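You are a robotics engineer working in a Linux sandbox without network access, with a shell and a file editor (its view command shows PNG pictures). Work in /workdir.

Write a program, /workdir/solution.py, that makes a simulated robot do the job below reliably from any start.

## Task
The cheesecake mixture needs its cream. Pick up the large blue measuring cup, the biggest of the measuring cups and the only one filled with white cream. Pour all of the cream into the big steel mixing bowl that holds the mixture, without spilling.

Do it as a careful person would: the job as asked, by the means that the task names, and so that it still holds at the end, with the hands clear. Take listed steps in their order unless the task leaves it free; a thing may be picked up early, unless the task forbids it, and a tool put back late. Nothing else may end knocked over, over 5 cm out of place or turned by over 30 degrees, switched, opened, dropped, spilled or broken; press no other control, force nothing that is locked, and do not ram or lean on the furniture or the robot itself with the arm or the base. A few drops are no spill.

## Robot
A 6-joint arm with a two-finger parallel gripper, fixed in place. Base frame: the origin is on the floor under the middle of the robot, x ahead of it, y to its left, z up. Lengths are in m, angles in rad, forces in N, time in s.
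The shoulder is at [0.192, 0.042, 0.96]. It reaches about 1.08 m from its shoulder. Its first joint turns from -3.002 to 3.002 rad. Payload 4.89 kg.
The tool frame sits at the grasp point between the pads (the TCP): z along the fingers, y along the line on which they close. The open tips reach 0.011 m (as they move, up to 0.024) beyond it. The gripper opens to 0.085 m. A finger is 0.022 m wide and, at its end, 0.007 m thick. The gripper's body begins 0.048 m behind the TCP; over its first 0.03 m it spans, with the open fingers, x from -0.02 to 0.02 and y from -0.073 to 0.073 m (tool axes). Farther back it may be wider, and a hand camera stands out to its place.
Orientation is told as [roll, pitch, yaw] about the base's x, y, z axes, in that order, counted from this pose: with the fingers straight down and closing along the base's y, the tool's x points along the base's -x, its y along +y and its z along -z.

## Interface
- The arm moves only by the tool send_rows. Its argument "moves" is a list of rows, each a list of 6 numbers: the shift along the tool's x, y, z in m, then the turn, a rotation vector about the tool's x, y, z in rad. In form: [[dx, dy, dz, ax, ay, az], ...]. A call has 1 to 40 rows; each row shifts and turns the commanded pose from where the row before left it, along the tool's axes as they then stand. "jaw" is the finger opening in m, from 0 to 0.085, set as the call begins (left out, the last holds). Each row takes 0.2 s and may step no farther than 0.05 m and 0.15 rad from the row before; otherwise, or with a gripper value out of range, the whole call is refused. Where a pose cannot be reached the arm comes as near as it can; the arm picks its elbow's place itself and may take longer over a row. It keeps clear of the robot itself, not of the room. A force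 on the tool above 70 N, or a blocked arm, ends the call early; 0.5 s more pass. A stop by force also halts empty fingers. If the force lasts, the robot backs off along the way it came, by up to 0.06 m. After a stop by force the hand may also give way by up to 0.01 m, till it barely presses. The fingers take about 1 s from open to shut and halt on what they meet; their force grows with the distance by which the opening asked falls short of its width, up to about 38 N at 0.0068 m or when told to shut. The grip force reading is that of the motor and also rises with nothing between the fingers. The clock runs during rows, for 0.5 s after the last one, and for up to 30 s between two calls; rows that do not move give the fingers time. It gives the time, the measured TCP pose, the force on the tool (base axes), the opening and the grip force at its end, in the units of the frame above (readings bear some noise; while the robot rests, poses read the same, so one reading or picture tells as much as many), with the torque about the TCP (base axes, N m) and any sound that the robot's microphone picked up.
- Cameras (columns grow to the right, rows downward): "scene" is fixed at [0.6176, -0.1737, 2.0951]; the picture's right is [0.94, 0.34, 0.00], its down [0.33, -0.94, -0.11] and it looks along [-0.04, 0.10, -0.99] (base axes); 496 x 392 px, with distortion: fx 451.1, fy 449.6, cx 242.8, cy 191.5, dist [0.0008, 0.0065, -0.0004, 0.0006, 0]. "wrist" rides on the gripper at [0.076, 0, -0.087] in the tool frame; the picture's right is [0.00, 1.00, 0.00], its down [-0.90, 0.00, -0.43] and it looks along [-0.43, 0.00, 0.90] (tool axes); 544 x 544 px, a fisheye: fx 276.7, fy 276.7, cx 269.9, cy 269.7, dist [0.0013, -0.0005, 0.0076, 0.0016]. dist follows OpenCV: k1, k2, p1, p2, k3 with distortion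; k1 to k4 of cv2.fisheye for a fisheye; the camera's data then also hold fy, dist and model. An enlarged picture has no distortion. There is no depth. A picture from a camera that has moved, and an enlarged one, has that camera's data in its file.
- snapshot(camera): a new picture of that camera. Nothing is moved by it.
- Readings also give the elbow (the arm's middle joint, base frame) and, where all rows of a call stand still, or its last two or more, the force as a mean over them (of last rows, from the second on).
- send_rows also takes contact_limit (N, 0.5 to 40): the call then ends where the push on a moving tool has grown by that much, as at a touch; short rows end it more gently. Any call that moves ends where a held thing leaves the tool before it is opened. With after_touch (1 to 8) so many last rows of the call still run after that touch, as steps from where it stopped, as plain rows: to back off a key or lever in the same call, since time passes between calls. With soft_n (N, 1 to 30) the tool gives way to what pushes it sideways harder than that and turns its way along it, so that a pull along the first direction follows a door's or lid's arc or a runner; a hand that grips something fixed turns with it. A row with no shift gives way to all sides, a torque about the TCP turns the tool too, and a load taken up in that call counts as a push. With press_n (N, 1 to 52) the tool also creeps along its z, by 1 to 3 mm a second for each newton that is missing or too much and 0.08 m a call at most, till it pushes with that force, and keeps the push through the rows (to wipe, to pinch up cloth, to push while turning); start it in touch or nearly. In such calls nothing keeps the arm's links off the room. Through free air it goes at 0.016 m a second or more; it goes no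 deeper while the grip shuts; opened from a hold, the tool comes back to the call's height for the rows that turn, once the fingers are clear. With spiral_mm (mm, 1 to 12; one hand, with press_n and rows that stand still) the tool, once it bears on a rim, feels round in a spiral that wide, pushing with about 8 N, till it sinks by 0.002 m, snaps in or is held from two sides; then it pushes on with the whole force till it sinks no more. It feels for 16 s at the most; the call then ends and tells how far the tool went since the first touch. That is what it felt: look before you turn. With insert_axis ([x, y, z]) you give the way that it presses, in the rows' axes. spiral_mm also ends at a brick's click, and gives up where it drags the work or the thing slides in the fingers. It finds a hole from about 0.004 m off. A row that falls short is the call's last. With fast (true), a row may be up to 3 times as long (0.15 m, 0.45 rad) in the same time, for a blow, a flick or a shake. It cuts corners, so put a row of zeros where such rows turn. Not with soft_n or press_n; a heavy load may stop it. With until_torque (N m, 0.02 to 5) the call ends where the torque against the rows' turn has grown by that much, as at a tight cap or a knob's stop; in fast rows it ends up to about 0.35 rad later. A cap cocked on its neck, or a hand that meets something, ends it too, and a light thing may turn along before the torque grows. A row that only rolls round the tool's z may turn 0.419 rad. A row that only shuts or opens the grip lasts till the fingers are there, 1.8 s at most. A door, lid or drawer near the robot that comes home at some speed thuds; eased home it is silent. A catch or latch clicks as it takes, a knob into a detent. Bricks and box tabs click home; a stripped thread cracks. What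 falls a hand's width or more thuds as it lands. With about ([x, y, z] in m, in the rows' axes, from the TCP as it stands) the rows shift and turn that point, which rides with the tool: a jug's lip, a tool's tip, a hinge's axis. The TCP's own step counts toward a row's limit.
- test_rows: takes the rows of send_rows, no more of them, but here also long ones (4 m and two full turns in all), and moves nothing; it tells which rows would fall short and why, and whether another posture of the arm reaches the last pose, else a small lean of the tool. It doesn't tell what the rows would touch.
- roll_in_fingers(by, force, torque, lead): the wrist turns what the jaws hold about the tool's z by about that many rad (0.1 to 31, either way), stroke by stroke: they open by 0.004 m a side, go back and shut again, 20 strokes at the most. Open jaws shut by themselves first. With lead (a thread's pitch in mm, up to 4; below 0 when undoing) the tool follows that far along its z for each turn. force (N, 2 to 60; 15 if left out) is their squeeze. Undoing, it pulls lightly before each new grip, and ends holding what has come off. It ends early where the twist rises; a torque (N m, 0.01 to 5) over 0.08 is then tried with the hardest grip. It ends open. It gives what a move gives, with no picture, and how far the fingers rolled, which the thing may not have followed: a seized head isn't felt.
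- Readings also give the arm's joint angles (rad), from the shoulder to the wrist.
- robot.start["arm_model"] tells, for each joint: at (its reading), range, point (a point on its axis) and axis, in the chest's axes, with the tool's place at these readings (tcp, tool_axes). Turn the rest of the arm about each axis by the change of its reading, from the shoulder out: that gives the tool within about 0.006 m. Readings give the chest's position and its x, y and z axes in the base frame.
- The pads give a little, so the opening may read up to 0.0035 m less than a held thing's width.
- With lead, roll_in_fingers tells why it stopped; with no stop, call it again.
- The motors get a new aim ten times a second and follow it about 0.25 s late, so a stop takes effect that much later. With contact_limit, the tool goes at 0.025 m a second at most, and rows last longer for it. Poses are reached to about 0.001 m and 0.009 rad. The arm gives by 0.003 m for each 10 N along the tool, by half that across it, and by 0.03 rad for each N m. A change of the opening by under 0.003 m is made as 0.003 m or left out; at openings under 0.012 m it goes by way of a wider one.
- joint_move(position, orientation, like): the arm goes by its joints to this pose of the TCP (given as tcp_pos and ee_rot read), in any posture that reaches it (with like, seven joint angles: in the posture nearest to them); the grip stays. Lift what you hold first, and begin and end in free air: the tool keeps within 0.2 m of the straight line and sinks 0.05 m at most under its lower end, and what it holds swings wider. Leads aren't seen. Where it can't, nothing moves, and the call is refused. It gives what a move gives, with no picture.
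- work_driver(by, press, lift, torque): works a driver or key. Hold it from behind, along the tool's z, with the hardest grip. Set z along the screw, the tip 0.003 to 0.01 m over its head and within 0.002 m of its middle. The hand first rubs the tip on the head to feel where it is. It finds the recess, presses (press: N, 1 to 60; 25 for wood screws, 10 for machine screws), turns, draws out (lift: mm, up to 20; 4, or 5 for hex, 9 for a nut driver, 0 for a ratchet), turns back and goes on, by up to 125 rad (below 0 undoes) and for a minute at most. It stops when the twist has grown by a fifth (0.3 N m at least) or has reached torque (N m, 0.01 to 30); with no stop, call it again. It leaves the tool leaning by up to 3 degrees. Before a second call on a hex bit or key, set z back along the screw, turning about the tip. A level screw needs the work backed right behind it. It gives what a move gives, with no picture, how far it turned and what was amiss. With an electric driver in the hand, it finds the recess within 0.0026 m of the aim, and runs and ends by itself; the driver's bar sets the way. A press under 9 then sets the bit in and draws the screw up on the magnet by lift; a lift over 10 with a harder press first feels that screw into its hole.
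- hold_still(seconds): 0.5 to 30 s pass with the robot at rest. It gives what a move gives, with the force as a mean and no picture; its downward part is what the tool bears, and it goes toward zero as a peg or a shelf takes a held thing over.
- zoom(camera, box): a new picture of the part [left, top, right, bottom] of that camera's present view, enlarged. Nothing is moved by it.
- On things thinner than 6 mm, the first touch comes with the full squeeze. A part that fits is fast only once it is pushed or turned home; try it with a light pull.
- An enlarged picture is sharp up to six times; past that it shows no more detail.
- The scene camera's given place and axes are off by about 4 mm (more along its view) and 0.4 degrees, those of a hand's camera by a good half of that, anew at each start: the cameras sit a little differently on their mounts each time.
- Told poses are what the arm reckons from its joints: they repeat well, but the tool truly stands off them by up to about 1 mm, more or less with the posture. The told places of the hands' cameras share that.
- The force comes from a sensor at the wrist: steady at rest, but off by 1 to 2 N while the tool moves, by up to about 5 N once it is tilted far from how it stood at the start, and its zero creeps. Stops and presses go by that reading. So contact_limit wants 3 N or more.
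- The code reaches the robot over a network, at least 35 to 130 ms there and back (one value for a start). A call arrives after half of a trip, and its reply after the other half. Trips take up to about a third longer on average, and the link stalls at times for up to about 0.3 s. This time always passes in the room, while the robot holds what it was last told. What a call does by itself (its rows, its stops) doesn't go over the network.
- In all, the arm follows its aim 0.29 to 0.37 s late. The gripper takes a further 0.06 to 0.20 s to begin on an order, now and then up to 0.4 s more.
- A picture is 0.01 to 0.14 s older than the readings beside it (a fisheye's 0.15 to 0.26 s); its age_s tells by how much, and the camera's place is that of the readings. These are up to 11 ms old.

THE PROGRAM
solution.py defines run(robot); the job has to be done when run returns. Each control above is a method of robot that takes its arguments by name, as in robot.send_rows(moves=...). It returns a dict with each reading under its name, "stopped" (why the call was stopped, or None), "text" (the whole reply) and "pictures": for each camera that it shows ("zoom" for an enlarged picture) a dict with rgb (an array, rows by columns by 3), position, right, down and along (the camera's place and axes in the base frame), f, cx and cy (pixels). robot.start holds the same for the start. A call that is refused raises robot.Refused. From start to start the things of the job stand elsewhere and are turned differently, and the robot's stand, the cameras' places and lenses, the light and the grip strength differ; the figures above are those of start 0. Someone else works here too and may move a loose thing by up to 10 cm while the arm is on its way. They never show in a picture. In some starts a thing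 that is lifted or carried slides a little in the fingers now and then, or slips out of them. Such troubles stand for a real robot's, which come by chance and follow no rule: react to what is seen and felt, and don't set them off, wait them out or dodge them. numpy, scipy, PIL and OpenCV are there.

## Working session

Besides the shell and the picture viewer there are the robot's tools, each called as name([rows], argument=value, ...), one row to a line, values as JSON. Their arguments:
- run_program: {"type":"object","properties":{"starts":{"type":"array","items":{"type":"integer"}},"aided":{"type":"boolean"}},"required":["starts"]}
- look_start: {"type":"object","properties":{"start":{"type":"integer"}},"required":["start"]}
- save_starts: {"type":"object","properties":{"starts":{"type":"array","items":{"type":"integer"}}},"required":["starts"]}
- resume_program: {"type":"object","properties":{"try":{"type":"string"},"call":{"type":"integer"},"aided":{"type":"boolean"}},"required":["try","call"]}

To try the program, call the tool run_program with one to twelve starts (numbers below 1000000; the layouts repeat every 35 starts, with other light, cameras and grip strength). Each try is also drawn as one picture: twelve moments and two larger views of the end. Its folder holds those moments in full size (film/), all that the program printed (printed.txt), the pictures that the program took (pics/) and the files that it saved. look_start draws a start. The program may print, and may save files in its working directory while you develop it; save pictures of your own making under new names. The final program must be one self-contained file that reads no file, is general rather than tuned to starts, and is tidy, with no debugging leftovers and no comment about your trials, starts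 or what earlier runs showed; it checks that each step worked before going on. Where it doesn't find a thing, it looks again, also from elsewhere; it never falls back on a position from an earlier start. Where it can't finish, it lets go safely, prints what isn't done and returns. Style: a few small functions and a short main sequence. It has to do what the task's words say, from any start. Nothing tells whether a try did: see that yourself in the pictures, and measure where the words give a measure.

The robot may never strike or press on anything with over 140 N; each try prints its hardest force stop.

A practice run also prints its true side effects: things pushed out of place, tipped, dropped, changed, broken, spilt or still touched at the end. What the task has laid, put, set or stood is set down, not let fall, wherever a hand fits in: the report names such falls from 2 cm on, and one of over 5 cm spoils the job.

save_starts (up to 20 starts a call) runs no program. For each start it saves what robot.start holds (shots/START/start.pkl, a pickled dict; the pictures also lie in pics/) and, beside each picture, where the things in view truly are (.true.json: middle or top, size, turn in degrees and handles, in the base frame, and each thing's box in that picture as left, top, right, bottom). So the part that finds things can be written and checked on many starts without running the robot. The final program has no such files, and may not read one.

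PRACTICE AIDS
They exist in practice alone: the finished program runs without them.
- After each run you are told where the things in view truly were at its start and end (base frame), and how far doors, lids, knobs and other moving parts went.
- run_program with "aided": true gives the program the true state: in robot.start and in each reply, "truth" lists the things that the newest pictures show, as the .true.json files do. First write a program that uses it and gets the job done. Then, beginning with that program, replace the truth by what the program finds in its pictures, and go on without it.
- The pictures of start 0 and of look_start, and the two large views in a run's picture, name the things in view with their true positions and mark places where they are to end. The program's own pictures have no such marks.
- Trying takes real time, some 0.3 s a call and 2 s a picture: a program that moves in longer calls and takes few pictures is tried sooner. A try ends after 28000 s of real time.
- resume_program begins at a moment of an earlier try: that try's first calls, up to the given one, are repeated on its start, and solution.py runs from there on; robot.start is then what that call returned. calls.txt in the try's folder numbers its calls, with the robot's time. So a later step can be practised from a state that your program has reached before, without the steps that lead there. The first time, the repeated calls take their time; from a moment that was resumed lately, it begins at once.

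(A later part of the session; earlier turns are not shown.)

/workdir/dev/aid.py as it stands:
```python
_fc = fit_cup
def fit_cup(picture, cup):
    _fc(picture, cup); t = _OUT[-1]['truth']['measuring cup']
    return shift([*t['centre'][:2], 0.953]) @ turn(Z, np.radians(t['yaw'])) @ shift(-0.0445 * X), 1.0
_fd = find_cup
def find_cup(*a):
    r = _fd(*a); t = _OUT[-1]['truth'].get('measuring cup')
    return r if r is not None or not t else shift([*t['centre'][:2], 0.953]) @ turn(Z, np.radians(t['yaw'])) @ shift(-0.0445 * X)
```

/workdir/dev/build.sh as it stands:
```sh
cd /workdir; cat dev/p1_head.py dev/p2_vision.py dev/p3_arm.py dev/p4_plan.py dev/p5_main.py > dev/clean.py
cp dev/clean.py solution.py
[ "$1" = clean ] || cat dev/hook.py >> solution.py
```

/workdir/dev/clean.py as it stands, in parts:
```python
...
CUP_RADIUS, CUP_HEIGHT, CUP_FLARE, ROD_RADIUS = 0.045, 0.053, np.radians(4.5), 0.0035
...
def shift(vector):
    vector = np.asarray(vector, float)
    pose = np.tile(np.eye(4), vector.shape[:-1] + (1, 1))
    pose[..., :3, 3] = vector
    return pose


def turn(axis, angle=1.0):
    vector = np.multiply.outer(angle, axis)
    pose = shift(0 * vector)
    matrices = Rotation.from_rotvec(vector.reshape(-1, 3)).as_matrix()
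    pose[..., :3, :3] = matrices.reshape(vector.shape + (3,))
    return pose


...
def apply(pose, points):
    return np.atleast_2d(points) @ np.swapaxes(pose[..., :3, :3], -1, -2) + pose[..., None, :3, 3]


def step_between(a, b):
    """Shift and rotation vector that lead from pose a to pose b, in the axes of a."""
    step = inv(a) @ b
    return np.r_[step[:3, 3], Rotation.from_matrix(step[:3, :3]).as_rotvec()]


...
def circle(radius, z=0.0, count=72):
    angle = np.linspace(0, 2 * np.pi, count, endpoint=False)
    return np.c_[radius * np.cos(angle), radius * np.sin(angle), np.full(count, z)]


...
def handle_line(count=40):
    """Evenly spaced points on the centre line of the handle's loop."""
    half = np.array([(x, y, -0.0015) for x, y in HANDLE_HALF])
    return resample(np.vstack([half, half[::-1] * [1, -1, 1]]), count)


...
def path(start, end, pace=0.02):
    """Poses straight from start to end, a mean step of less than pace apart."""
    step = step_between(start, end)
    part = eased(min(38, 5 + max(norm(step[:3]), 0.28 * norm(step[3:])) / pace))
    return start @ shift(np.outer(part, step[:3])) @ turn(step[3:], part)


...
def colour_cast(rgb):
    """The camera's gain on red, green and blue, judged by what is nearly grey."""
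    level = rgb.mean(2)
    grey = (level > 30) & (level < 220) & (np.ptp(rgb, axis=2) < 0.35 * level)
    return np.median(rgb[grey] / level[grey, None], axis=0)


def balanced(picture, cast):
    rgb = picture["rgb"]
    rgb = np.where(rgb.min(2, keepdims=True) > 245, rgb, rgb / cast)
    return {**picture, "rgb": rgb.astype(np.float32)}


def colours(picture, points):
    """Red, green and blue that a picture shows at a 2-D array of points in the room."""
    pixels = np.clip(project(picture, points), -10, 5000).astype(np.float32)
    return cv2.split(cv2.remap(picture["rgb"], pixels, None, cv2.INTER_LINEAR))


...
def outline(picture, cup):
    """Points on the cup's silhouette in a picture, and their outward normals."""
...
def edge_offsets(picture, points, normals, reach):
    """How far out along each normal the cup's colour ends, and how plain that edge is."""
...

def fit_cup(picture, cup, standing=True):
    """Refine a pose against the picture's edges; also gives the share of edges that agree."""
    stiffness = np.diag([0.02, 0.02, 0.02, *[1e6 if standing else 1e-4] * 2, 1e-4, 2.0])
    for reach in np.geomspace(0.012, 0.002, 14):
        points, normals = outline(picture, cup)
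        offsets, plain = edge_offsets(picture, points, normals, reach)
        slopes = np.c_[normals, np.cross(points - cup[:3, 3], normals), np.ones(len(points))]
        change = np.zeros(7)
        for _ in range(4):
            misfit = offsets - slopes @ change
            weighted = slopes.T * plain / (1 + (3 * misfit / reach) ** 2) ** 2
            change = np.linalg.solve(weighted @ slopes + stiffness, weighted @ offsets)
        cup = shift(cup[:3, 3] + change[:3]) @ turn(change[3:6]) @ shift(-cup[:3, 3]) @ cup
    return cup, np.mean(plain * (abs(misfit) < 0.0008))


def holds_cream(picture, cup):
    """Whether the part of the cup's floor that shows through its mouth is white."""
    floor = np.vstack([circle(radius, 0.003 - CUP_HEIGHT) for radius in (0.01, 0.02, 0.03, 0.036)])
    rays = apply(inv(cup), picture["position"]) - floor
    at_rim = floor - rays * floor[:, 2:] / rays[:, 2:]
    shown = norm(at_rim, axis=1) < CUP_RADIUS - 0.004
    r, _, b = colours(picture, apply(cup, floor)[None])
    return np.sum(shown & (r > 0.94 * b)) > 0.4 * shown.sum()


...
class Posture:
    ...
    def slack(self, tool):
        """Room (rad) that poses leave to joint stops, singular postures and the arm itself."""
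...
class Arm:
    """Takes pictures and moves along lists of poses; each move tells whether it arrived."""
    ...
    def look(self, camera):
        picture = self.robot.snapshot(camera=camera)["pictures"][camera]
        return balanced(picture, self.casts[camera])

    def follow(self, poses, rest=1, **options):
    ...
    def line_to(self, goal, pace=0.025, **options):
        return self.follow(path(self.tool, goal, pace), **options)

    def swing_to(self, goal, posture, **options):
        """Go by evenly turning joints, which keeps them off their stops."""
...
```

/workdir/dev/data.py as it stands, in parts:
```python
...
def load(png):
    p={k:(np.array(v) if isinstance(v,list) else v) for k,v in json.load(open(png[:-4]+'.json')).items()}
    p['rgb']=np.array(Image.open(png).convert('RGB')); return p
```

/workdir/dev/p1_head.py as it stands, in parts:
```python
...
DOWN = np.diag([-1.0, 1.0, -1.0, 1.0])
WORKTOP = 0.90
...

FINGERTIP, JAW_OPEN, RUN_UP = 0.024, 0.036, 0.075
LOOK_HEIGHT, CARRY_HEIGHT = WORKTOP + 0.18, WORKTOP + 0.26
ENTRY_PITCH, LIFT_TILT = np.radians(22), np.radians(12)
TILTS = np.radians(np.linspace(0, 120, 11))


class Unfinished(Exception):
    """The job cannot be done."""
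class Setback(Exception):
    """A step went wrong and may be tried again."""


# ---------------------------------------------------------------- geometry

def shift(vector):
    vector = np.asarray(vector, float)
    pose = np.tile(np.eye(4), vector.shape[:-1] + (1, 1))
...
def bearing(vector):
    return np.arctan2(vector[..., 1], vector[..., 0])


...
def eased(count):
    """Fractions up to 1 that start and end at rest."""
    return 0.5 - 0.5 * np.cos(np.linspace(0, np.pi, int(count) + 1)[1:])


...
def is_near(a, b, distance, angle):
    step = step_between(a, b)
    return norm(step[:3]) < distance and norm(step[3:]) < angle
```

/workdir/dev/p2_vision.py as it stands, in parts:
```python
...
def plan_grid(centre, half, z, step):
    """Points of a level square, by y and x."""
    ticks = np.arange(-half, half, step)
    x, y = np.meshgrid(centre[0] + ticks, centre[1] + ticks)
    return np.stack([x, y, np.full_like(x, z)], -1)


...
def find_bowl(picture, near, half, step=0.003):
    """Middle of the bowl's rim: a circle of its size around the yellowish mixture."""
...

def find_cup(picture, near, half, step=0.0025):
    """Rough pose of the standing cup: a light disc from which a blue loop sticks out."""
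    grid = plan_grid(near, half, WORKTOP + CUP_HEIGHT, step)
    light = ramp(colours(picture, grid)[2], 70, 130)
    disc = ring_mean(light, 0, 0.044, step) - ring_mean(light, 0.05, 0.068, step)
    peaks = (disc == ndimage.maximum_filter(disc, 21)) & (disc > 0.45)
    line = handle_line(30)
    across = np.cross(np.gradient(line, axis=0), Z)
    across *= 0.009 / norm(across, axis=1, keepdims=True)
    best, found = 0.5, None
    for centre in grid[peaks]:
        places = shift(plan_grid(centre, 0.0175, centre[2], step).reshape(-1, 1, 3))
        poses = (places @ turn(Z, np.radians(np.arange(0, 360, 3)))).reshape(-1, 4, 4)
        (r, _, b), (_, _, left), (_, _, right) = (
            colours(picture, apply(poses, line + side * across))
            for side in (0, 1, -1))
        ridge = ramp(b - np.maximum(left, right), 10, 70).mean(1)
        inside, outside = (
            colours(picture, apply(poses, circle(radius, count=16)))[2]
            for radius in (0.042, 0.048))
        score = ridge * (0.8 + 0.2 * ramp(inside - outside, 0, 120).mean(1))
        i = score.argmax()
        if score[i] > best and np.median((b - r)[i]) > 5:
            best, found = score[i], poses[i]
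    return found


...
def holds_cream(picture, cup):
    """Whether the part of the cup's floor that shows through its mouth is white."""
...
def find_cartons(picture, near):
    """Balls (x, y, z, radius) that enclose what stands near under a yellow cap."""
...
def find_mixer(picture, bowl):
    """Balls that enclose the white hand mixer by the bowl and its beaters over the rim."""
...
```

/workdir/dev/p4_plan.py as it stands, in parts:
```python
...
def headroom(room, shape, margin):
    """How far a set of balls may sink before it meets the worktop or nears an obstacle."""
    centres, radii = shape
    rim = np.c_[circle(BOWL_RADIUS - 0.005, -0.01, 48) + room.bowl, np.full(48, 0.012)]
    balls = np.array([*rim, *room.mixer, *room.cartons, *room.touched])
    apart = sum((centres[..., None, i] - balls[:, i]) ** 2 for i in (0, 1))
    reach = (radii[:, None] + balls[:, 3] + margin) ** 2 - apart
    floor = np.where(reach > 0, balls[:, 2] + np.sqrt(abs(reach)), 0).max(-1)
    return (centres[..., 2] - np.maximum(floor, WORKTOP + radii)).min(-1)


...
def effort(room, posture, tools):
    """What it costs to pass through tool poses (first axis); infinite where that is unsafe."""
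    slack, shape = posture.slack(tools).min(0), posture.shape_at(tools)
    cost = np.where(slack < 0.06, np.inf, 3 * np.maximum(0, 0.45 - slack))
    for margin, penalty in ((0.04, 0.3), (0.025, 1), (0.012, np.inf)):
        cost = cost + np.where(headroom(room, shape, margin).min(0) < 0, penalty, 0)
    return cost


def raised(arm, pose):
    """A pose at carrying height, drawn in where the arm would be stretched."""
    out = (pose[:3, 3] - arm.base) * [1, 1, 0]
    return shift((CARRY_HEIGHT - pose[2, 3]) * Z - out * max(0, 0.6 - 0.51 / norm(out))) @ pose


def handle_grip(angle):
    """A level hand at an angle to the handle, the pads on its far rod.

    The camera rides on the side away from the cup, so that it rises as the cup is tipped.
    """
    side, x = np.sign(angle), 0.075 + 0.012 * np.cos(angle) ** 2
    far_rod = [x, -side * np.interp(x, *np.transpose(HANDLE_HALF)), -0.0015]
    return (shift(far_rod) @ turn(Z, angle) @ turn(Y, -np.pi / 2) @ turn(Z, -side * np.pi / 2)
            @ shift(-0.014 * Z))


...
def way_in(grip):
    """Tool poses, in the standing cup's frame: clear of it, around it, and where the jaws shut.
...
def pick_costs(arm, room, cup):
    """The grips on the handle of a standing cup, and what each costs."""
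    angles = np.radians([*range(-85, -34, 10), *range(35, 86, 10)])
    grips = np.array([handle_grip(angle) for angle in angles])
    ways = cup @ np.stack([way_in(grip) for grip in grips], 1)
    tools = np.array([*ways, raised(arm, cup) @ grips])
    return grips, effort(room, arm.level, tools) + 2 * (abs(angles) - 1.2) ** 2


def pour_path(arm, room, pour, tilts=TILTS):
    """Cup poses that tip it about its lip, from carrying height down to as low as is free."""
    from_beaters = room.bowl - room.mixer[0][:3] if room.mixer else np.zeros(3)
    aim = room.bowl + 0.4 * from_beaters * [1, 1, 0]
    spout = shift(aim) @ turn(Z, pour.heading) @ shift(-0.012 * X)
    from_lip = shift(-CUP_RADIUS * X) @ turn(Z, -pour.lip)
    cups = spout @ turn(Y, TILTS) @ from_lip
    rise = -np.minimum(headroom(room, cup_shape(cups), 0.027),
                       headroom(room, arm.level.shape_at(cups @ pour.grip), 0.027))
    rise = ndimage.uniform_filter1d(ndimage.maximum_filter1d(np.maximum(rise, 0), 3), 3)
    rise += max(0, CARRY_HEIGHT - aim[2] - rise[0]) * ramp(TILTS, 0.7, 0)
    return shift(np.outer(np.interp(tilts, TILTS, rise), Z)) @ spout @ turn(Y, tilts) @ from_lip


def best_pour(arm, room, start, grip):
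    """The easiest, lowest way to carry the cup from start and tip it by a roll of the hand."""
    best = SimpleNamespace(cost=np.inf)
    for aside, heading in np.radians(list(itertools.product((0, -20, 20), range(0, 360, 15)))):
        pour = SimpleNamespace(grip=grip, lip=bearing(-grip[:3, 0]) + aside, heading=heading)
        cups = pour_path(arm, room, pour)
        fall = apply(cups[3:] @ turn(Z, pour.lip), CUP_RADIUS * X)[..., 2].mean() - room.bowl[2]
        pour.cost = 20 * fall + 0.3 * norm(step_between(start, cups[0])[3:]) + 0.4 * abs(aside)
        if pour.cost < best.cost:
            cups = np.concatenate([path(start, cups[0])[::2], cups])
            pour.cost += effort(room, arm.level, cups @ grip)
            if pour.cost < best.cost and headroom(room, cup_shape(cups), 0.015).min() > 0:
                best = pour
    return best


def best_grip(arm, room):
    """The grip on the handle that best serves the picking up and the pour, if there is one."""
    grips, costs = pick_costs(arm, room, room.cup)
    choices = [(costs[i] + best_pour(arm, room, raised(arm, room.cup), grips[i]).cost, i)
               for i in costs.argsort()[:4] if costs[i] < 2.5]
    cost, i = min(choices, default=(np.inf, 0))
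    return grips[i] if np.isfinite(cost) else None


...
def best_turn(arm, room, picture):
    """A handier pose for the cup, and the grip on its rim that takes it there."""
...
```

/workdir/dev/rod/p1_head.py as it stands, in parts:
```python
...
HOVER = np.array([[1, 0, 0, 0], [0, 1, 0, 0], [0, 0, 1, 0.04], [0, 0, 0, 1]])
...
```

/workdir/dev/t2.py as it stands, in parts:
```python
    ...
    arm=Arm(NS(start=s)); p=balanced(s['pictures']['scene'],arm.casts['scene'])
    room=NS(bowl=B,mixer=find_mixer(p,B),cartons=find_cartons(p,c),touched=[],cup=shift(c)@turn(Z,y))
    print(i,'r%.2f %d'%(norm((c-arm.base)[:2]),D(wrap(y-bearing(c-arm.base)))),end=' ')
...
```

View /tmp/a.png

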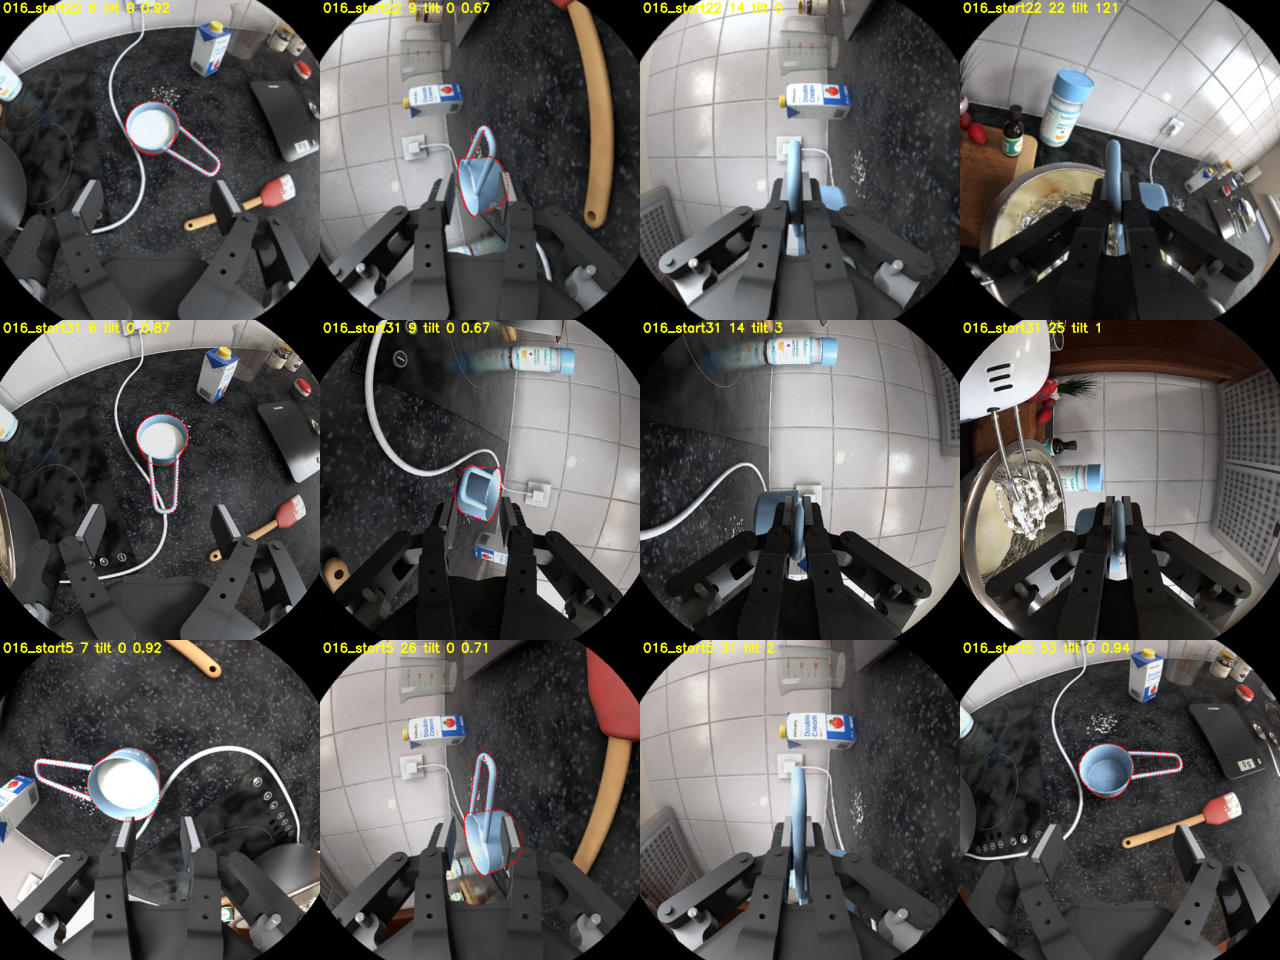

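```bash
cd /workdir && grep find_bowl runs/016*/log.txt; cat > dev/t5.py <<'EOF'
import sys,pickle,glob; sys.path.insert(0,'dev')
from clean import *
np.set_printoptions(precision=2,suppress=True,linewidth=200)
for d in sorted(g for a in sys.argv[1:] for g in glob.glob(a)):
    st,out=pickle.load(open(d+'/out.pkl','rb')); cast=colour_cast(st['pictures']['wrist']['rgb'])
    for o in out:
        if o['camera']!='wrist' or o['state']['grip_width']<0.06 or 'fit' not in o: continue
        p=balanced(o['picture'],cast); cup=o['fit'][0]
        floor = np.vstack([circle(radius, 0.003 - CUP_HEIGHT) for radius in (0.01, 0.02, 0.03, 0.036)])
        rays = apply(inv(cup), p["position"]) - floor
        shown = norm(floor - rays * floor[:, 2:] / rays[:, 2:], axis=1) < CUP_RADIUS - 0.004
        r,g,b=[c[0][shown] for c in colours(p, apply(cup, floor)[None])]
        hr,hg,hb=[np.median(c) for c in colours(p,apply(cup,handle_line())[None])]
        print(d[5:],o['n'],cast,colour_cast(o['picture']['rgb']),'shown',shown.sum(),'r/b',np.percentile(r/b,[10,50,90]) if shown.any() else None,'r %.0f'%np.median(r),'handle r %.0f r/b %.2f'%(hr,hr/hb))
EOF
python3 dev/t5.py 'runs/014*' 'runs/016*'
```

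```text
runs/016_start22/log.txt:    find_bowl [0.83   0.2078 1.042 ]
runs/016_start22/log.txt:    find_bowl [0.831  0.2058 1.042 ]
runs/016_start3/log.txt:    find_bowl [0.77  0.151 1.042]
runs/016_start3/log.txt:    find_bowl [0.771 0.149 1.042]
runs/016_start31/log.txt:    find_bowl [0.767 0.106 1.042]
runs/016_start31/log.txt:    find_bowl [0.765 0.11  1.042]
runs/016_start5/log.txt:    find_bowl [0.821  0.2021 1.042 ]
runs/016_start5/log.txt:    find_bowl [0.822  0.2031 1.042 ]
014_start10 4 [1.03 0.99 0.97] [1.01 1.   1.  ] shown 248 r/b [1. 1. 1.] r 255 handle r 241 r/b 0.94
014_start10 35 [1.03 0.99 0.97] [1.01 1.   1.  ] shown 250 r/b [0.57 0.62 0.68] r 128 handle r 239 r/b 0.92
014_start13 4 [1.08 0.98 0.95] [1.06 0.98 0.96] shown 239 r/b [0.96 0.97 0.99] r 199 handle r 145 r/b 0.73
014_start13 35 [1.08 0.98 0.95] [1.06 0.98 0.96] shown 238 r/b [0.54 0.59 0.64] r 76 handle r 139 r/b 0.71
014_start22 4 [1.01 1.   0.99] [0.98 1.   1.02] shown 268 r/b [0.92 0.92 0.96] r 237 handle r 211 r/b 0.82
014_start22 35 [1.01 1.   0.99] [0.98 1.   1.02] shown 256 r/b [0.55 0.62 0.68] r 118 handle r 207 r/b 0.83
014_start24 4 [1.04 0.98 0.98] [1.03 0.99 0.98] shown 230 r/b [0.98 1.   1.02] r 254 handle r 206 r/b 0.79
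014_start24 35 [1.04 0.98 0.98] [1.03 0.99 0.98] shown 211 r/b [0.54 0.59 0.63] r 64 handle r 164 r/b 0.72
014_start25 4 [1.05 0.99 0.95] [1.03 0.99 0.98] shown 140 r/b [0.95 0.96 1.  ] r 242 handle r 124 r/b 0.67
014_start25 17 [1.05 0.99 0.95] [1.03 0.99 0.98] shown 247 r/b [0.96 1.   1.02] r 254 handle r 148 r/b 0.67
014_start25 31 [1.05 0.99 0.95] [1.03 0.99 0.97] shown 232 r/b [0.95 0.96 0.98] r 225 handle r 130 r/b 0.67
014_start25 33 [1.05 0.99 0.95] [1.03 0.99 0.98] shown 240 r/b [0.95 0.96 0.98] r 229 handle r 123 r/b 0.65
014_start3 4 [0.99 1.   1.01] [0.98 1.   1.02] shown 282 r/b [1.01 1.01 1.02] r 230 handle r 175 r/b 0.79
014_start3 16 [0.99 1.   1.01] [0.98 1.   1.02] shown 274 r/b [1.01 1.01 1.02] r 244 handle r 185 r/b 0.78
014_start3 47 [0.99 1.   1.01] [0.98 1.   1.02] shown 272 r/b [0.57 0.64 0.73] r 108 handle r 168 r/b 0.79
014_start31 4 [1.02 1.   0.98] [1.   1.   1.01] shown 244 r/b [0.94 0.94 0.98] r 224 handle r 202 r/b 0.84
014_start31 16 [1.02 1.   0.98] [1. 1. 1.] shown 256 r/b [0.94 0.94 0.98] r 233 handle r 207 r/b 0.83
014_start31 47 [1.02 1.   0.98] [1.   1.   1.01] shown 250 r/b [0.55 0.61 0.67] r 111 handle r 218 r/b 0.84
014_start4 4 [1.02 0.98 0.99] [0.99 0.98 1.02] shown 233 r/b [0.97 0.99 0.99] r 234 handle r 148 r/b 0.67
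014_start4 35 [1.02 0.98 0.99] [0.99 0.98 1.02] shown 230 r/b [0.52 0.57 0.61] r 74 handle r 134 r/b 0.65
016_start22 6 [1.01 1.   0.99] [0.98 1.   1.02] shown 236 r/b [0.91 0.92 0.96] r 232 handle r 169 r/b 0.70
016_start22 36 [1.01 1.   0.99] [0.98 1.   1.02] shown 231 r/b [0.54 0.6  0.64] r 87 handle r 144 r/b 0.67
016_start3 4 [0.99 1.   1.01] [0.98 1.   1.02] shown 288 r/b [1.   1.01 1.02] r 230 handle r 165 r/b 0.75
016_start3 23 [0.99 1.   1.01] [0.97 1.   1.03] shown 239 r/b [1.   1.   1.01] r 249 handle r 178 r/b 0.73
016_start3 53 [0.99 1.   1.01] [0.97 1.   1.03] shown 236 r/b [0.53 0.62 0.68] r 96 handle r 168 r/b 0.72
016_start31 6 [1.02 1.   0.98] [0.99 1.   1.01] shown 230 r/b [0.94 0.95 0.96] r 224 handle r 184 r/b 0.78
016_start31 36 [1.02 1.   0.98] [0.99 1.   1.01] shown 222 r/b [0.51 0.6  0.65] r 93 handle r 187 r/b 0.77
016_start5 4 [1.04 0.99 0.96] [1.01 0.99 0.99] shown 267 r/b [0.94 0.99 1.  ] r 247 handle r 214 r/b 0.81
016_start5 23 [1.04 0.99 0.96] [1.   0.99 1.  ] shown 240 r/b [0.91 0.91 0.95] r 232 handle r 178 r/b 0.71
016_start5 53 [1.04 0.99 0.96] [1.   0.99 1.  ] shown 239 r/b [0.55 0.61 0.65] r 108 handle r 175 r/b 0.71
```

```bash
cd /workdir && python3 - <<'EOF'
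p='dev/p2_vision.py'; s=open(p).read()
a=s.index('def fit_cup'); b=s.index('def holds_cream')
s=s[:a]+'''def fit_cup(picture, cup):
    """Refine an upright pose against the picture's edges; also gives the share that agrees."""
    stiffness = np.diag([0.02, 0.02, 0.02, 1e-4, 2.0])  # x, y, z, turn, swell of the outline
    for reach in np.geomspace(0.012, 0.002, 14):
        points, normals = outline(picture, cup)
        offsets, plain = edge_offsets(picture, points, normals, reach)
        slopes = np.c_[normals, np.cross(points - cup[:3, 3], normals) @ Z, np.ones(len(points))]
        change = np.zeros(5)
        for _ in range(4):
            misfit = offsets - slopes @ change
            weighted = slopes.T * plain / (1 + (3 * misfit / reach) ** 2) ** 2
            change = np.linalg.solve(weighted @ slopes + stiffness, weighted @ offsets)
        cup = shift(change[:3]) @ cup @ turn(Z, change[3])
    return cup, np.mean(plain * (abs(misfit) < 0.0008))


'''+s[b:]
s=s.replace("(r > 0.94 * b)) > 0.4 * shown.sum()","(r > 0.83 * b)) > 0.25 * shown.sum()")
open(p,'w').write(s)
EOF
sh dev/build.sh clean
cat > dev/t5.py <<'EOF'
import sys,pickle,glob; sys.path.insert(0,'dev')
from clean import *
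np.set_printoptions(precision=1,suppress=True,linewidth=200)
for d in sorted(g for a in sys.argv[1:] for g in glob.glob(a)):
    st,out=pickle.load(open(d+'/out.pkl','rb')); cast=colour_cast(st['pictures']['wrist']['rgb'])
    for o in out:
        if o['camera']!='wrist' or o['state']['grip_width']<0.02 or 'fit' not in o or 'measuring cup' not in o['truth']: continue
        if o['state']['grip_width']<0.06 and '014' in d: continue
        p=balanced(o['picture'],cast); t=o['truth']['measuring cup']
        true=shift([*t['centre'][:2], 0.953]) @ turn(Z, np.radians(t['yaw'])) @ shift(-0.0445 * X)
        cup,sh=fit_cup(p,o['guess']); at=lambda c:apply(c,0.05*X)[0]; e=at(cup)-at(true); ray=at(cup)-p['position']
        print(d[5:],o['n'],'PRE' if o['state']['grip_width']<0.06 else '','%.2f'%sh,e*1e3,(e-ray*e[2]/ray[2])[:2]*1e3,'yaw %.1f'%np.degrees(step_between(true,cup)[5]))
EOF
python3 dev/t5.py 'runs/014*' 'runs/016*'
```

```text
014_start10 4  0.92 [ 2.5 -2.  -5. ] [ 1.2 -2.1] yaw -0.6
014_start10 35  0.87 [ 2.5 -1.6 -4.8] [ 1.3 -1.5] yaw -0.9
014_start13 4  0.97 [ 2.8 -0.1 -3. ] [1.8 0.5] yaw -0.1
014_start13 35  0.96 [ 3.1  0.7 -3. ] [2.1 1.3] yaw 0.0
014_start22 4  0.87 [-2.2 -2.3 -2.5] [-2.7 -1.8] yaw -0.4
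014_start22 35  0.92 [-3.  -2.6 -2.4] [-3.6 -2.2] yaw -0.2
014_start24 4  0.88 [-0.4  0.7  0. ] [-0.4  0.7] yaw -0.1
014_start24 35  0.87 [-1.1  0.2 -0.1] [-1.1  0.2] yaw -0.0
014_start25 4  0.85 [ 5.5 -6.2 -4.1] [ 0.6 -4.9] yaw -0.3
014_start25 17  0.93 [ 3.9 -5.3 -5.5] [ 0.3 -4.2] yaw -0.8
014_start25 31  0.91 [ 4.  -5.3 -7.3] [-1.7 -5.4] yaw -0.2
014_start25 33  0.90 [ 4.4 -5.1 -6.1] [ 0.  -4.5] yaw -0.2
014_start3 4  0.97 [-0.5  0.  -0.5] [-0.7  0.1] yaw -0.1
014_start3 16  0.96 [-0.6  0.3 -0.7] [-1.   0.4] yaw -0.0
014_start3 47  0.94 [-0.9 -0.3 -0.3] [-1.  -0.2] yaw 0.1
014_start31 4  0.93 [ 1.8 -1.2 -2.2] [ 1.3 -0.9] yaw -0.3
014_start31 16  0.91 [ 2.3 -1.2 -2.4] [ 1.8 -1. ] yaw 0.4
014_start31 47  0.90 [ 1.9 -1.4 -1.9] [ 1.5 -1.3] yaw 0.3
014_start4 4  0.93 [-0.9 -4.6 -1.2] [-1.9 -4.5] yaw -0.3
014_start4 35  0.90 [-1.9 -4.1 -1.1] [-2.8 -3.9] yaw -1.1
016_start22 6  0.92 [ 3.3  1.7 -0.1] [3.3 1.7] yaw -0.2
016_start22 9 PRE 0.67 [ 1.4 -3.1  1.9] [ 7.7 -1.3] yaw 0.1
016_start22 36  0.93 [2.9 1.5 0.4] [3.1 1.4] yaw 0.3
016_start3 4  0.97 [-0.4  0.  -0.4] [-0.6  0.1] yaw -0.1
016_start3 7 PRE 0.69 [-0.2 -0.1 -0.9] [-1.   0.3] yaw -0.4
016_start3 23  0.88 [-0.3 -1.5 -2.2] [-1.2 -1.4] yaw -0.4
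016_start3 26 PRE 0.63 [ 2.  -4.6 -1.7] [-1.3 -0.3] yaw -2.1
016_start3 53  0.86 [-0.1 -1.5 -2.4] [-1.3 -1.4] yaw -0.7
016_start31 6  0.87 [ 0.5  0.5 -3. ] [-0.5  1. ] yaw -0.2
016_start31 9 PRE 0.67 [ 0.  -2.7 -2.4] [-8.  -0.8] yaw 2.0
016_start31 36  0.87 [ 0.6 -0.3 -3.4] [-0.6  0.2] yaw 0.3
016_start5 4  0.97 [-1.2  1.   2.7] [0.  0.4] yaw 0.1
016_start5 7 PRE 0.92 [-0.2 -0.2  2.3] [ 1.8 -0.6] yaw 0.4
016_start5 23  0.91 [-0.8  1.2  2.3] [0.2 0.7] yaw 0.4
016_start5 26 PRE 0.71 [-4.7 -2.2  2.1] [0.7 1.4] yaw 1.2
016_start5 53  0.94 [-0.8  2.1  2.9] [0.5 1.4] yaw 0.2
```

```bash
cd /workdir && cat > dev/p5_main.py <<'EOF'

# ---------------------------------------------------------------- the steps

def look_at(arm, place, posture, distance=0.16):
    """A wrist picture of a place, from as steeply above it as the arm reaches."""
    for back, tilt in itertools.product((0, 0.08, 0.2), np.radians(range(0, 65, 5))):
        tool = (shift(place) @ turn(Z, bearing(place - arm.base)) @ turn(Y, -tilt) @ DOWN
                @ turn(Z, np.arccos(posture.sign)) @ shift([-0.02, 0, -distance - back]))
        tool[2, 3] = max(tool[2, 3], LOOK_HEIGHT)
        if posture.slack(tool) > 0.2:
            break
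    if not (arm.line_to(raised(arm, arm.tool)) and arm.swing_to(tool, posture, jaw=0.085)):
        raise Unfinished("the arm was stopped on its way to look")
    return arm.look("wrist")


def search(arm, find, name):
    """Find a thing with the scene camera, else with the wrist camera along the worktop."""
    ahead = np.r_[arm.base[:2] + [0.7, 0], WORKTOP]
    for side in (None, 0.0, -0.3, 0.3, None):
        picture = (arm.look("scene") if side is None
                   else look_at(arm, ahead + side * Y, arm.hanging, 0.3))
        found = find(picture, ahead, 0.8)
        if found is not None:
            return found, picture
    raise Unfinished(f"the {name} was not found")


def survey(arm):
    """What is known of the room: the places of things, and later how the cup is held."""
    bowl, picture = search(arm, find_bowl, "mixing bowl")
    mixer = find_mixer(picture, bowl)
    cup, picture = search(arm, find_cup, "measuring cup")
    return SimpleNamespace(bowl=bowl, mixer=mixer, cartons=find_cartons(picture, cup[:3, 3]),
                           cup=cup, grip=None, failed=[], poured=False)


def inspect_cup(arm, room):
    """Measure the standing cup from close by; gives the picture that shows it."""
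    for _ in range(5):
        handy = room.poured or pick_costs(arm, room, room.cup)[1].min() < AWKWARD
        picture = look_at(arm, apply(room.cup, 0.02 * X)[0], arm.level if handy else arm.hanging)
        rough = find_cup(picture, room.cup[:3, 3], 0.25)
        if rough is None:
            room.cup, _ = search(arm, find_cup, "measuring cup")
            continue
        cup, agreement = fit_cup(picture, rough)
        if agreement > 0.5 and is_near(cup, room.cup, 0.04, np.pi):
            ray = cup[:3, 3] - picture["position"]
            room.cup = shift(ray / ray[2] * (rough[2, 3] - cup[2, 3])) @ cup
            room.cartons = find_cartons(picture, cup[:3, 3]) or room.cartons
            return picture
        room.cup = rough
    raise Unfinished("the measuring cup could not be made out from close by")


def bowl_has_moved(arm, room):
    bowl = find_bowl(arm.look("scene"), room.bowl, 0.35)
    moved = bowl is not None and norm(bowl - room.bowl) > 0.012
    if moved:
        room.bowl = bowl
    return moved


def take_hold(arm, room, grip, posture):
    """Shut the fingers on the cup, provided that things still stand where they were seen."""
    room.grip = grip
    clear, entry, shut = room.cup @ way_in(grip)
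    require(arm.swing_to(raised(arm, room.cup) @ grip, posture, jaw=JAW_OPEN), "the arm was stopped")
    require(not bowl_has_moved(arm, room), "the bowl has been moved")
    require(arm.line_to(clear), "the arm was stopped")
    cup, agreement = fit_cup(arm.look("wrist"), room.cup)
    require(agreement > 0.3 and is_near(cup, room.cup, 0.016, 0.2), "the cup has been moved")
    if not arm.line_to(entry, contact_limit=4):
        arm.line_to(clear)
    elif arm.line_to(shut, pace=0.006, contact_limit=8) and arm.follow([], jaw=0.0) and arm.holding:
        return
    else:
        let_go(arm, room)
    room.failed.append(entry)
    raise Setback("the fingers did not get hold of the cup")


def let_go(arm, room):
    clear, entry, _ = room.cup @ way_in(room.grip)
    arm.follow([], jaw=JAW_OPEN)
    arm.line_to(entry, pace=0.006, contact_limit=8)
    arm.line_to(clear)


def carry_to(arm, room, cup):
    """Bring the held cup to a pose; tells whether it got there and is still held."""
    cups = path(arm.tool @ inv(room.grip), cup, 0.015)
    return arm.holding and arm.follow(cups @ room.grip, rest=2) and arm.holding


def allow_for_slide(arm, room):
    """Look at the level cup in the hand, and correct the grip if it has slid."""
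    cup = arm.tool @ inv(room.grip)
    seen = find_cup(arm.look("scene"), cup[:3, 3], 0.16, cup[2, 3])
    if seen is not None and not is_near(seen, cup, 0.025, 0.3):
        room.grip = inv(seen) @ arm.tool
        room.cup = room.cup @ turn(Z, step_between(cup, seen)[5])


def turn_cup(arm, room, picture):
    """Turn the cup by its rim, just off the worktop, so that its handle can be taken."""
    place, grip = best_turn(arm, room, picture)
    take_hold(arm, room, grip, arm.hanging)
    for cup in (room.cup, place):
        require(carry_to(arm, room, shift(0.006 * Z) @ cup), "the cup did not come along")
    room.cup = place


def pick_up(arm, room, grip):
    take_hold(arm, room, grip, arm.level)
    for cup in (shift(HOVER * Z) @ room.cup, raised(arm, room.cup)):
        require(carry_to(arm, room, cup), "the cup did not come up")
    allow_for_slide(arm, room)


def pour_cream(arm, room):
    """Carry the cup over the bowl, tip it slowly, let it drain and right it again."""
    bowl_has_moved(arm, room)
    for _ in range(3):
        pour = best_pour(arm, room, arm.tool @ inv(room.grip), room.grip)
        require(np.isfinite(pour.cost), "there is no safe way to pour with this grip")
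        cups = pour_path(arm, room, pour, eased(70) * TILTS[-1])
        require(carry_to(arm, room, cups[0]), "the cup did not get to the bowl")
        if not bowl_has_moved(arm, room):
            room.poured = arm.follow(cups @ room.grip, rest=25)
            require(carry_to(arm, room, cups[0]) and room.poured, "the pour was cut short")
            return
    raise Setback("the bowl does not stay in place")


def put_down(arm, room):
    """Stand the cup at its place and let go, if it is in the hand."""
    if arm.holding and arm.tool[2, 3] > LOOK_HEIGHT and carry_to(arm, room, raised(arm, room.cup)):
        allow_for_slide(arm, room)
        carry_to(arm, room, shift(HOVER * Z) @ room.cup)
    for _ in range(4):
        if not arm.holding:
            return
        standing = room.cup @ way_in(room.grip)[2]
        arm.line_to(shift(-0.004 * Z) @ standing, pace=0.006, contact_limit=5)
        if is_near(arm.tool, standing, 0.012, 0.12):
            let_go(arm, room)
            return
    raise Unfinished("the cup could not be set down and is still in the hand")


def empty_cup(arm, room):
    """Work towards an empty cup, looking into it before every attempt and at the end."""
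    for attempt in itertools.count():
        picture = inspect_cup(arm, room)
        if not holds_cream(picture, room.cup):
            break
        if attempt == ATTEMPTS:
            raise Unfinished("there is still cream in the cup")
        try:
            grip = best_grip(arm, room)
            if grip is None:
                turn_cup(arm, room, picture)
            else:
                pick_up(arm, room, grip)
                pour_cream(arm, room)
        except Setback as trouble:
            print(f"Trying again: {trouble}.")
        finally:
            put_down(arm, room)
    if not room.poured:
        raise Unfinished("the cup is empty, but its cream was not all poured into the bowl")


def run(robot):
    arm = Arm(robot)
    try:
        empty_cup(arm, survey(arm))
        print("The cream is in the bowl and the cup stands on the worktop.")
        arm.swing_to(raised(arm, arm.home), arm.hanging)
    except (Unfinished, robot.Refused) as trouble:
        print(f"Not finished: {trouble}.")
EOF
python3 - <<'EOF'
p='dev/p1_head.py'; s=open(p).read()
s=s.replace("FINGERTIP, JAW_OPEN, RUN_UP = 0.024, 0.036, 0.075","FINGERTIP, JAW_OPEN, RUN_UP, HOVER = 0.024, 0.036, 0.075, 0.05")
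s=s.replace("np.radians(22), np.radians(12)","np.radians(22), np.radians(14)")
s=s.replace("TILTS = np.radians(np.linspace(0, 120, 11))\n","TILTS = np.radians(np.linspace(0, 120, 11))\nAWKWARD = 2.5  # cost from which on a grip on the handle is not tried\nATTEMPTS = 10\n")
s=s.replace('''may be tried again."""
''','''may be tried again."""


def require(success, trouble):
    if not success:
        raise Setback(trouble)
''')
open(p,'w').write(s)
p='dev/p2_vision.py'; s=open(p).read()
s=s.replace('''def find_cup(picture, near, half, step=0.0025):
    """Rough pose of the standing cup: a light disc from which a blue loop sticks out."""
    grid = plan_grid(near, half, WORKTOP + CUP_HEIGHT, step)''','''def find_cup(picture, near, half, z=WORKTOP + CUP_HEIGHT, step=0.0025):
    """Rough pose of the upright cup: a light disc from which a blue loop sticks out."""
    grid = plan_grid(near, half, z, step)''')
s=s.replace("r > 0.83 * b","r > 0.8 * b")
open(p,'w').write(s)
p='dev/p4_plan.py'; s=open(p).read()
s=s.replace(", *room.touched]","]")
s=s.replace('''penalty, 0)
    return cost
''','''penalty, 0)
    return cost + sum(norm(tools - tool, axis=(-1, -2)).min(0) < 0.3 for tool in room.failed)
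''')
s=s.replace("0.075 + 0.012 * np.cos(angle) ** 2","0.075 + 0.018 * np.cos(angle) ** 2").replace("shift(-0.014 * Z))","shift(-0.011 * Z))")
s=s.replace("tools = np.array([*ways, raised(arm, cup) @ grips])","tools = np.array([*ways, shift(HOVER * Z) @ cup @ grips, raised(arm, cup) @ grips])")
s=s.replace('''    from_beaters = room.bowl - room.mixer[0][:3] if room.mixer else np.zeros(3)
    aim = room.bowl + 0.4 * from_beaters * [1, 1, 0]
''','''    aim = room.bowl
    if room.mixer:
        aim = aim + 0.03 * turn(Z, bearing(aim - room.mixer[-1][:3]))[:3, 0]
''')
s=s.replace('''    for aside, heading in np.radians(list(itertools.product((0, -20, 20), range(0, 360, 15)))):
        pour = SimpleNamespace(grip=grip, lip=bearing(-grip[:3, 0]) + aside, heading=heading)
''','''    lips = np.pi + np.linspace(0, bearing(grip[:3, 0]), 4)
    for lip, heading in itertools.product(lips, np.radians(range(0, 360, 15))):
        pour = SimpleNamespace(grip=grip, lip=lip, heading=heading)
''')
s=s.replace("+ 0.4 * abs(aside)","+ abs(lip - np.pi)").replace("turn(Z, pour.lip), CUP_RADIUS","turn(Z, lip), CUP_RADIUS")
s=s.replace("tip it by a roll of the hand.","tip it away from its handle.").replace("costs[i] < 2.5","costs[i] < AWKWARD")
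open(p,'w').write(s)
EOF
sed -i 's/touched=\[\]/failed=[]/; s/'"'"'head'"'"',D(P.heading)/'"'"'lip'"'"',D(P.lip-np.pi),'"'"'head'"'"',D(P.heading)/' dev/t2.py
sh dev/build.sh; python3 dev/dry.py | sed "s/\['The cream is in the bowl and the cup stands on the worktop.'\]/OK/; s/slack 0.129@[0-9]*//"
```

```text
0 calls 40 t 163 grasps 2 overs 2  off 0.00   OK cpu 4
1 calls 27 t 119 grasps 1 overs 2  off 0.00   carton 0.024@9 OK cpu 2
2 calls 27 t 117 grasps 1 overs 2  off 0.00  slack 0.115@6 bowl 0.024@13 OK cpu 2
3 calls 40 t 164 grasps 2 overs 2  off 0.05   OK cpu 4
4 calls 40 t 160 grasps 2 overs 2  off 0.10   OK cpu 5
5 calls 40 t 153 grasps 2 overs 2  off 0.00   OK cpu 4
6 calls 27 t 122 grasps 1 overs 2  off 0.00   OK cpu 2
7 calls 27 t 118 grasps 1 overs 2  off 0.00   OK cpu 2
8 calls 40 t 160 grasps 2 overs 2  off 0.05   OK cpu 4
9 calls 27 t 122 grasps 1 overs 2  off 0.00   OK cpu 2
10 calls 27 t 121 grasps 1 overs 2  off 0.00   OK cpu 2
11 calls 40 t 159 grasps 2 overs 2  off 0.16   OK cpu 4
12 calls 40 t 158 grasps 2 overs 2  off 0.00   OK cpu 4
13 calls 27 t 118 grasps 1 overs 2  off 0.00   OK cpu 2
14 calls 27 t 121 grasps 1 overs 2  off 0.00   OK cpu 2
15 calls 27 t 119 grasps 1 overs 2  off 0.00   OK cpu 2
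16 calls 40 t 159 grasps 2 overs 2  off 0.16   carton 0.020@9 OK cpu 5
17 calls 27 t 121 grasps 1 overs 2  off 0.00   OK cpu 2
18 calls 40 t 156 grasps 2 overs 2  off 0.00   OK cpu 4
19 calls 40 t 162 grasps 2 overs 2  off 0.05   OK cpu 6
20 calls 40 t 160 grasps 2 overs 2  off 0.16   OK cpu 4
21 calls 27 t 120 grasps 1 overs 2  off 0.00   OK cpu 2
22 calls 27 t 118 grasps 1 overs 2  off 0.00   OK cpu 2
23 calls 40 t 160 grasps 2 overs 2  off 0.05   OK cpu 4
24 calls 27 t 121 grasps 1 overs 2  off 0.00   OK cpu 2
25 calls 40 t 161 grasps 2 overs 2  off 0.16   carton 0.025@9 OK cpu 5
26 calls 27 t 121 grasps 1 overs 2  off 0.00   OK cpu 2
27 calls 27 t 119 grasps 1 overs 2  off 0.00   OK cpu 2
28 calls 27 t 118 grasps 1 overs 2  off 0.00   OK cpu 2
29 calls 40 t 161 grasps 2 overs 2  off 0.16   OK cpu 4
30 calls 40 t 161 grasps 2 overs 2  off 0.00   carton 0.020@9 OK cpu 5
31 calls 27 t 122 grasps 1 overs 2  off 0.00  slack 0.061@6 OK cpu 2
32 calls 27 t 122 grasps 1 overs 2  off 0.00   OK cpu 2
33 calls 40 t 158 grasps 2 overs 2  off 0.00   OK cpu 4
34 calls 27 t 122 grasps 1 overs 2  off 0.00   OK cpu 2
```

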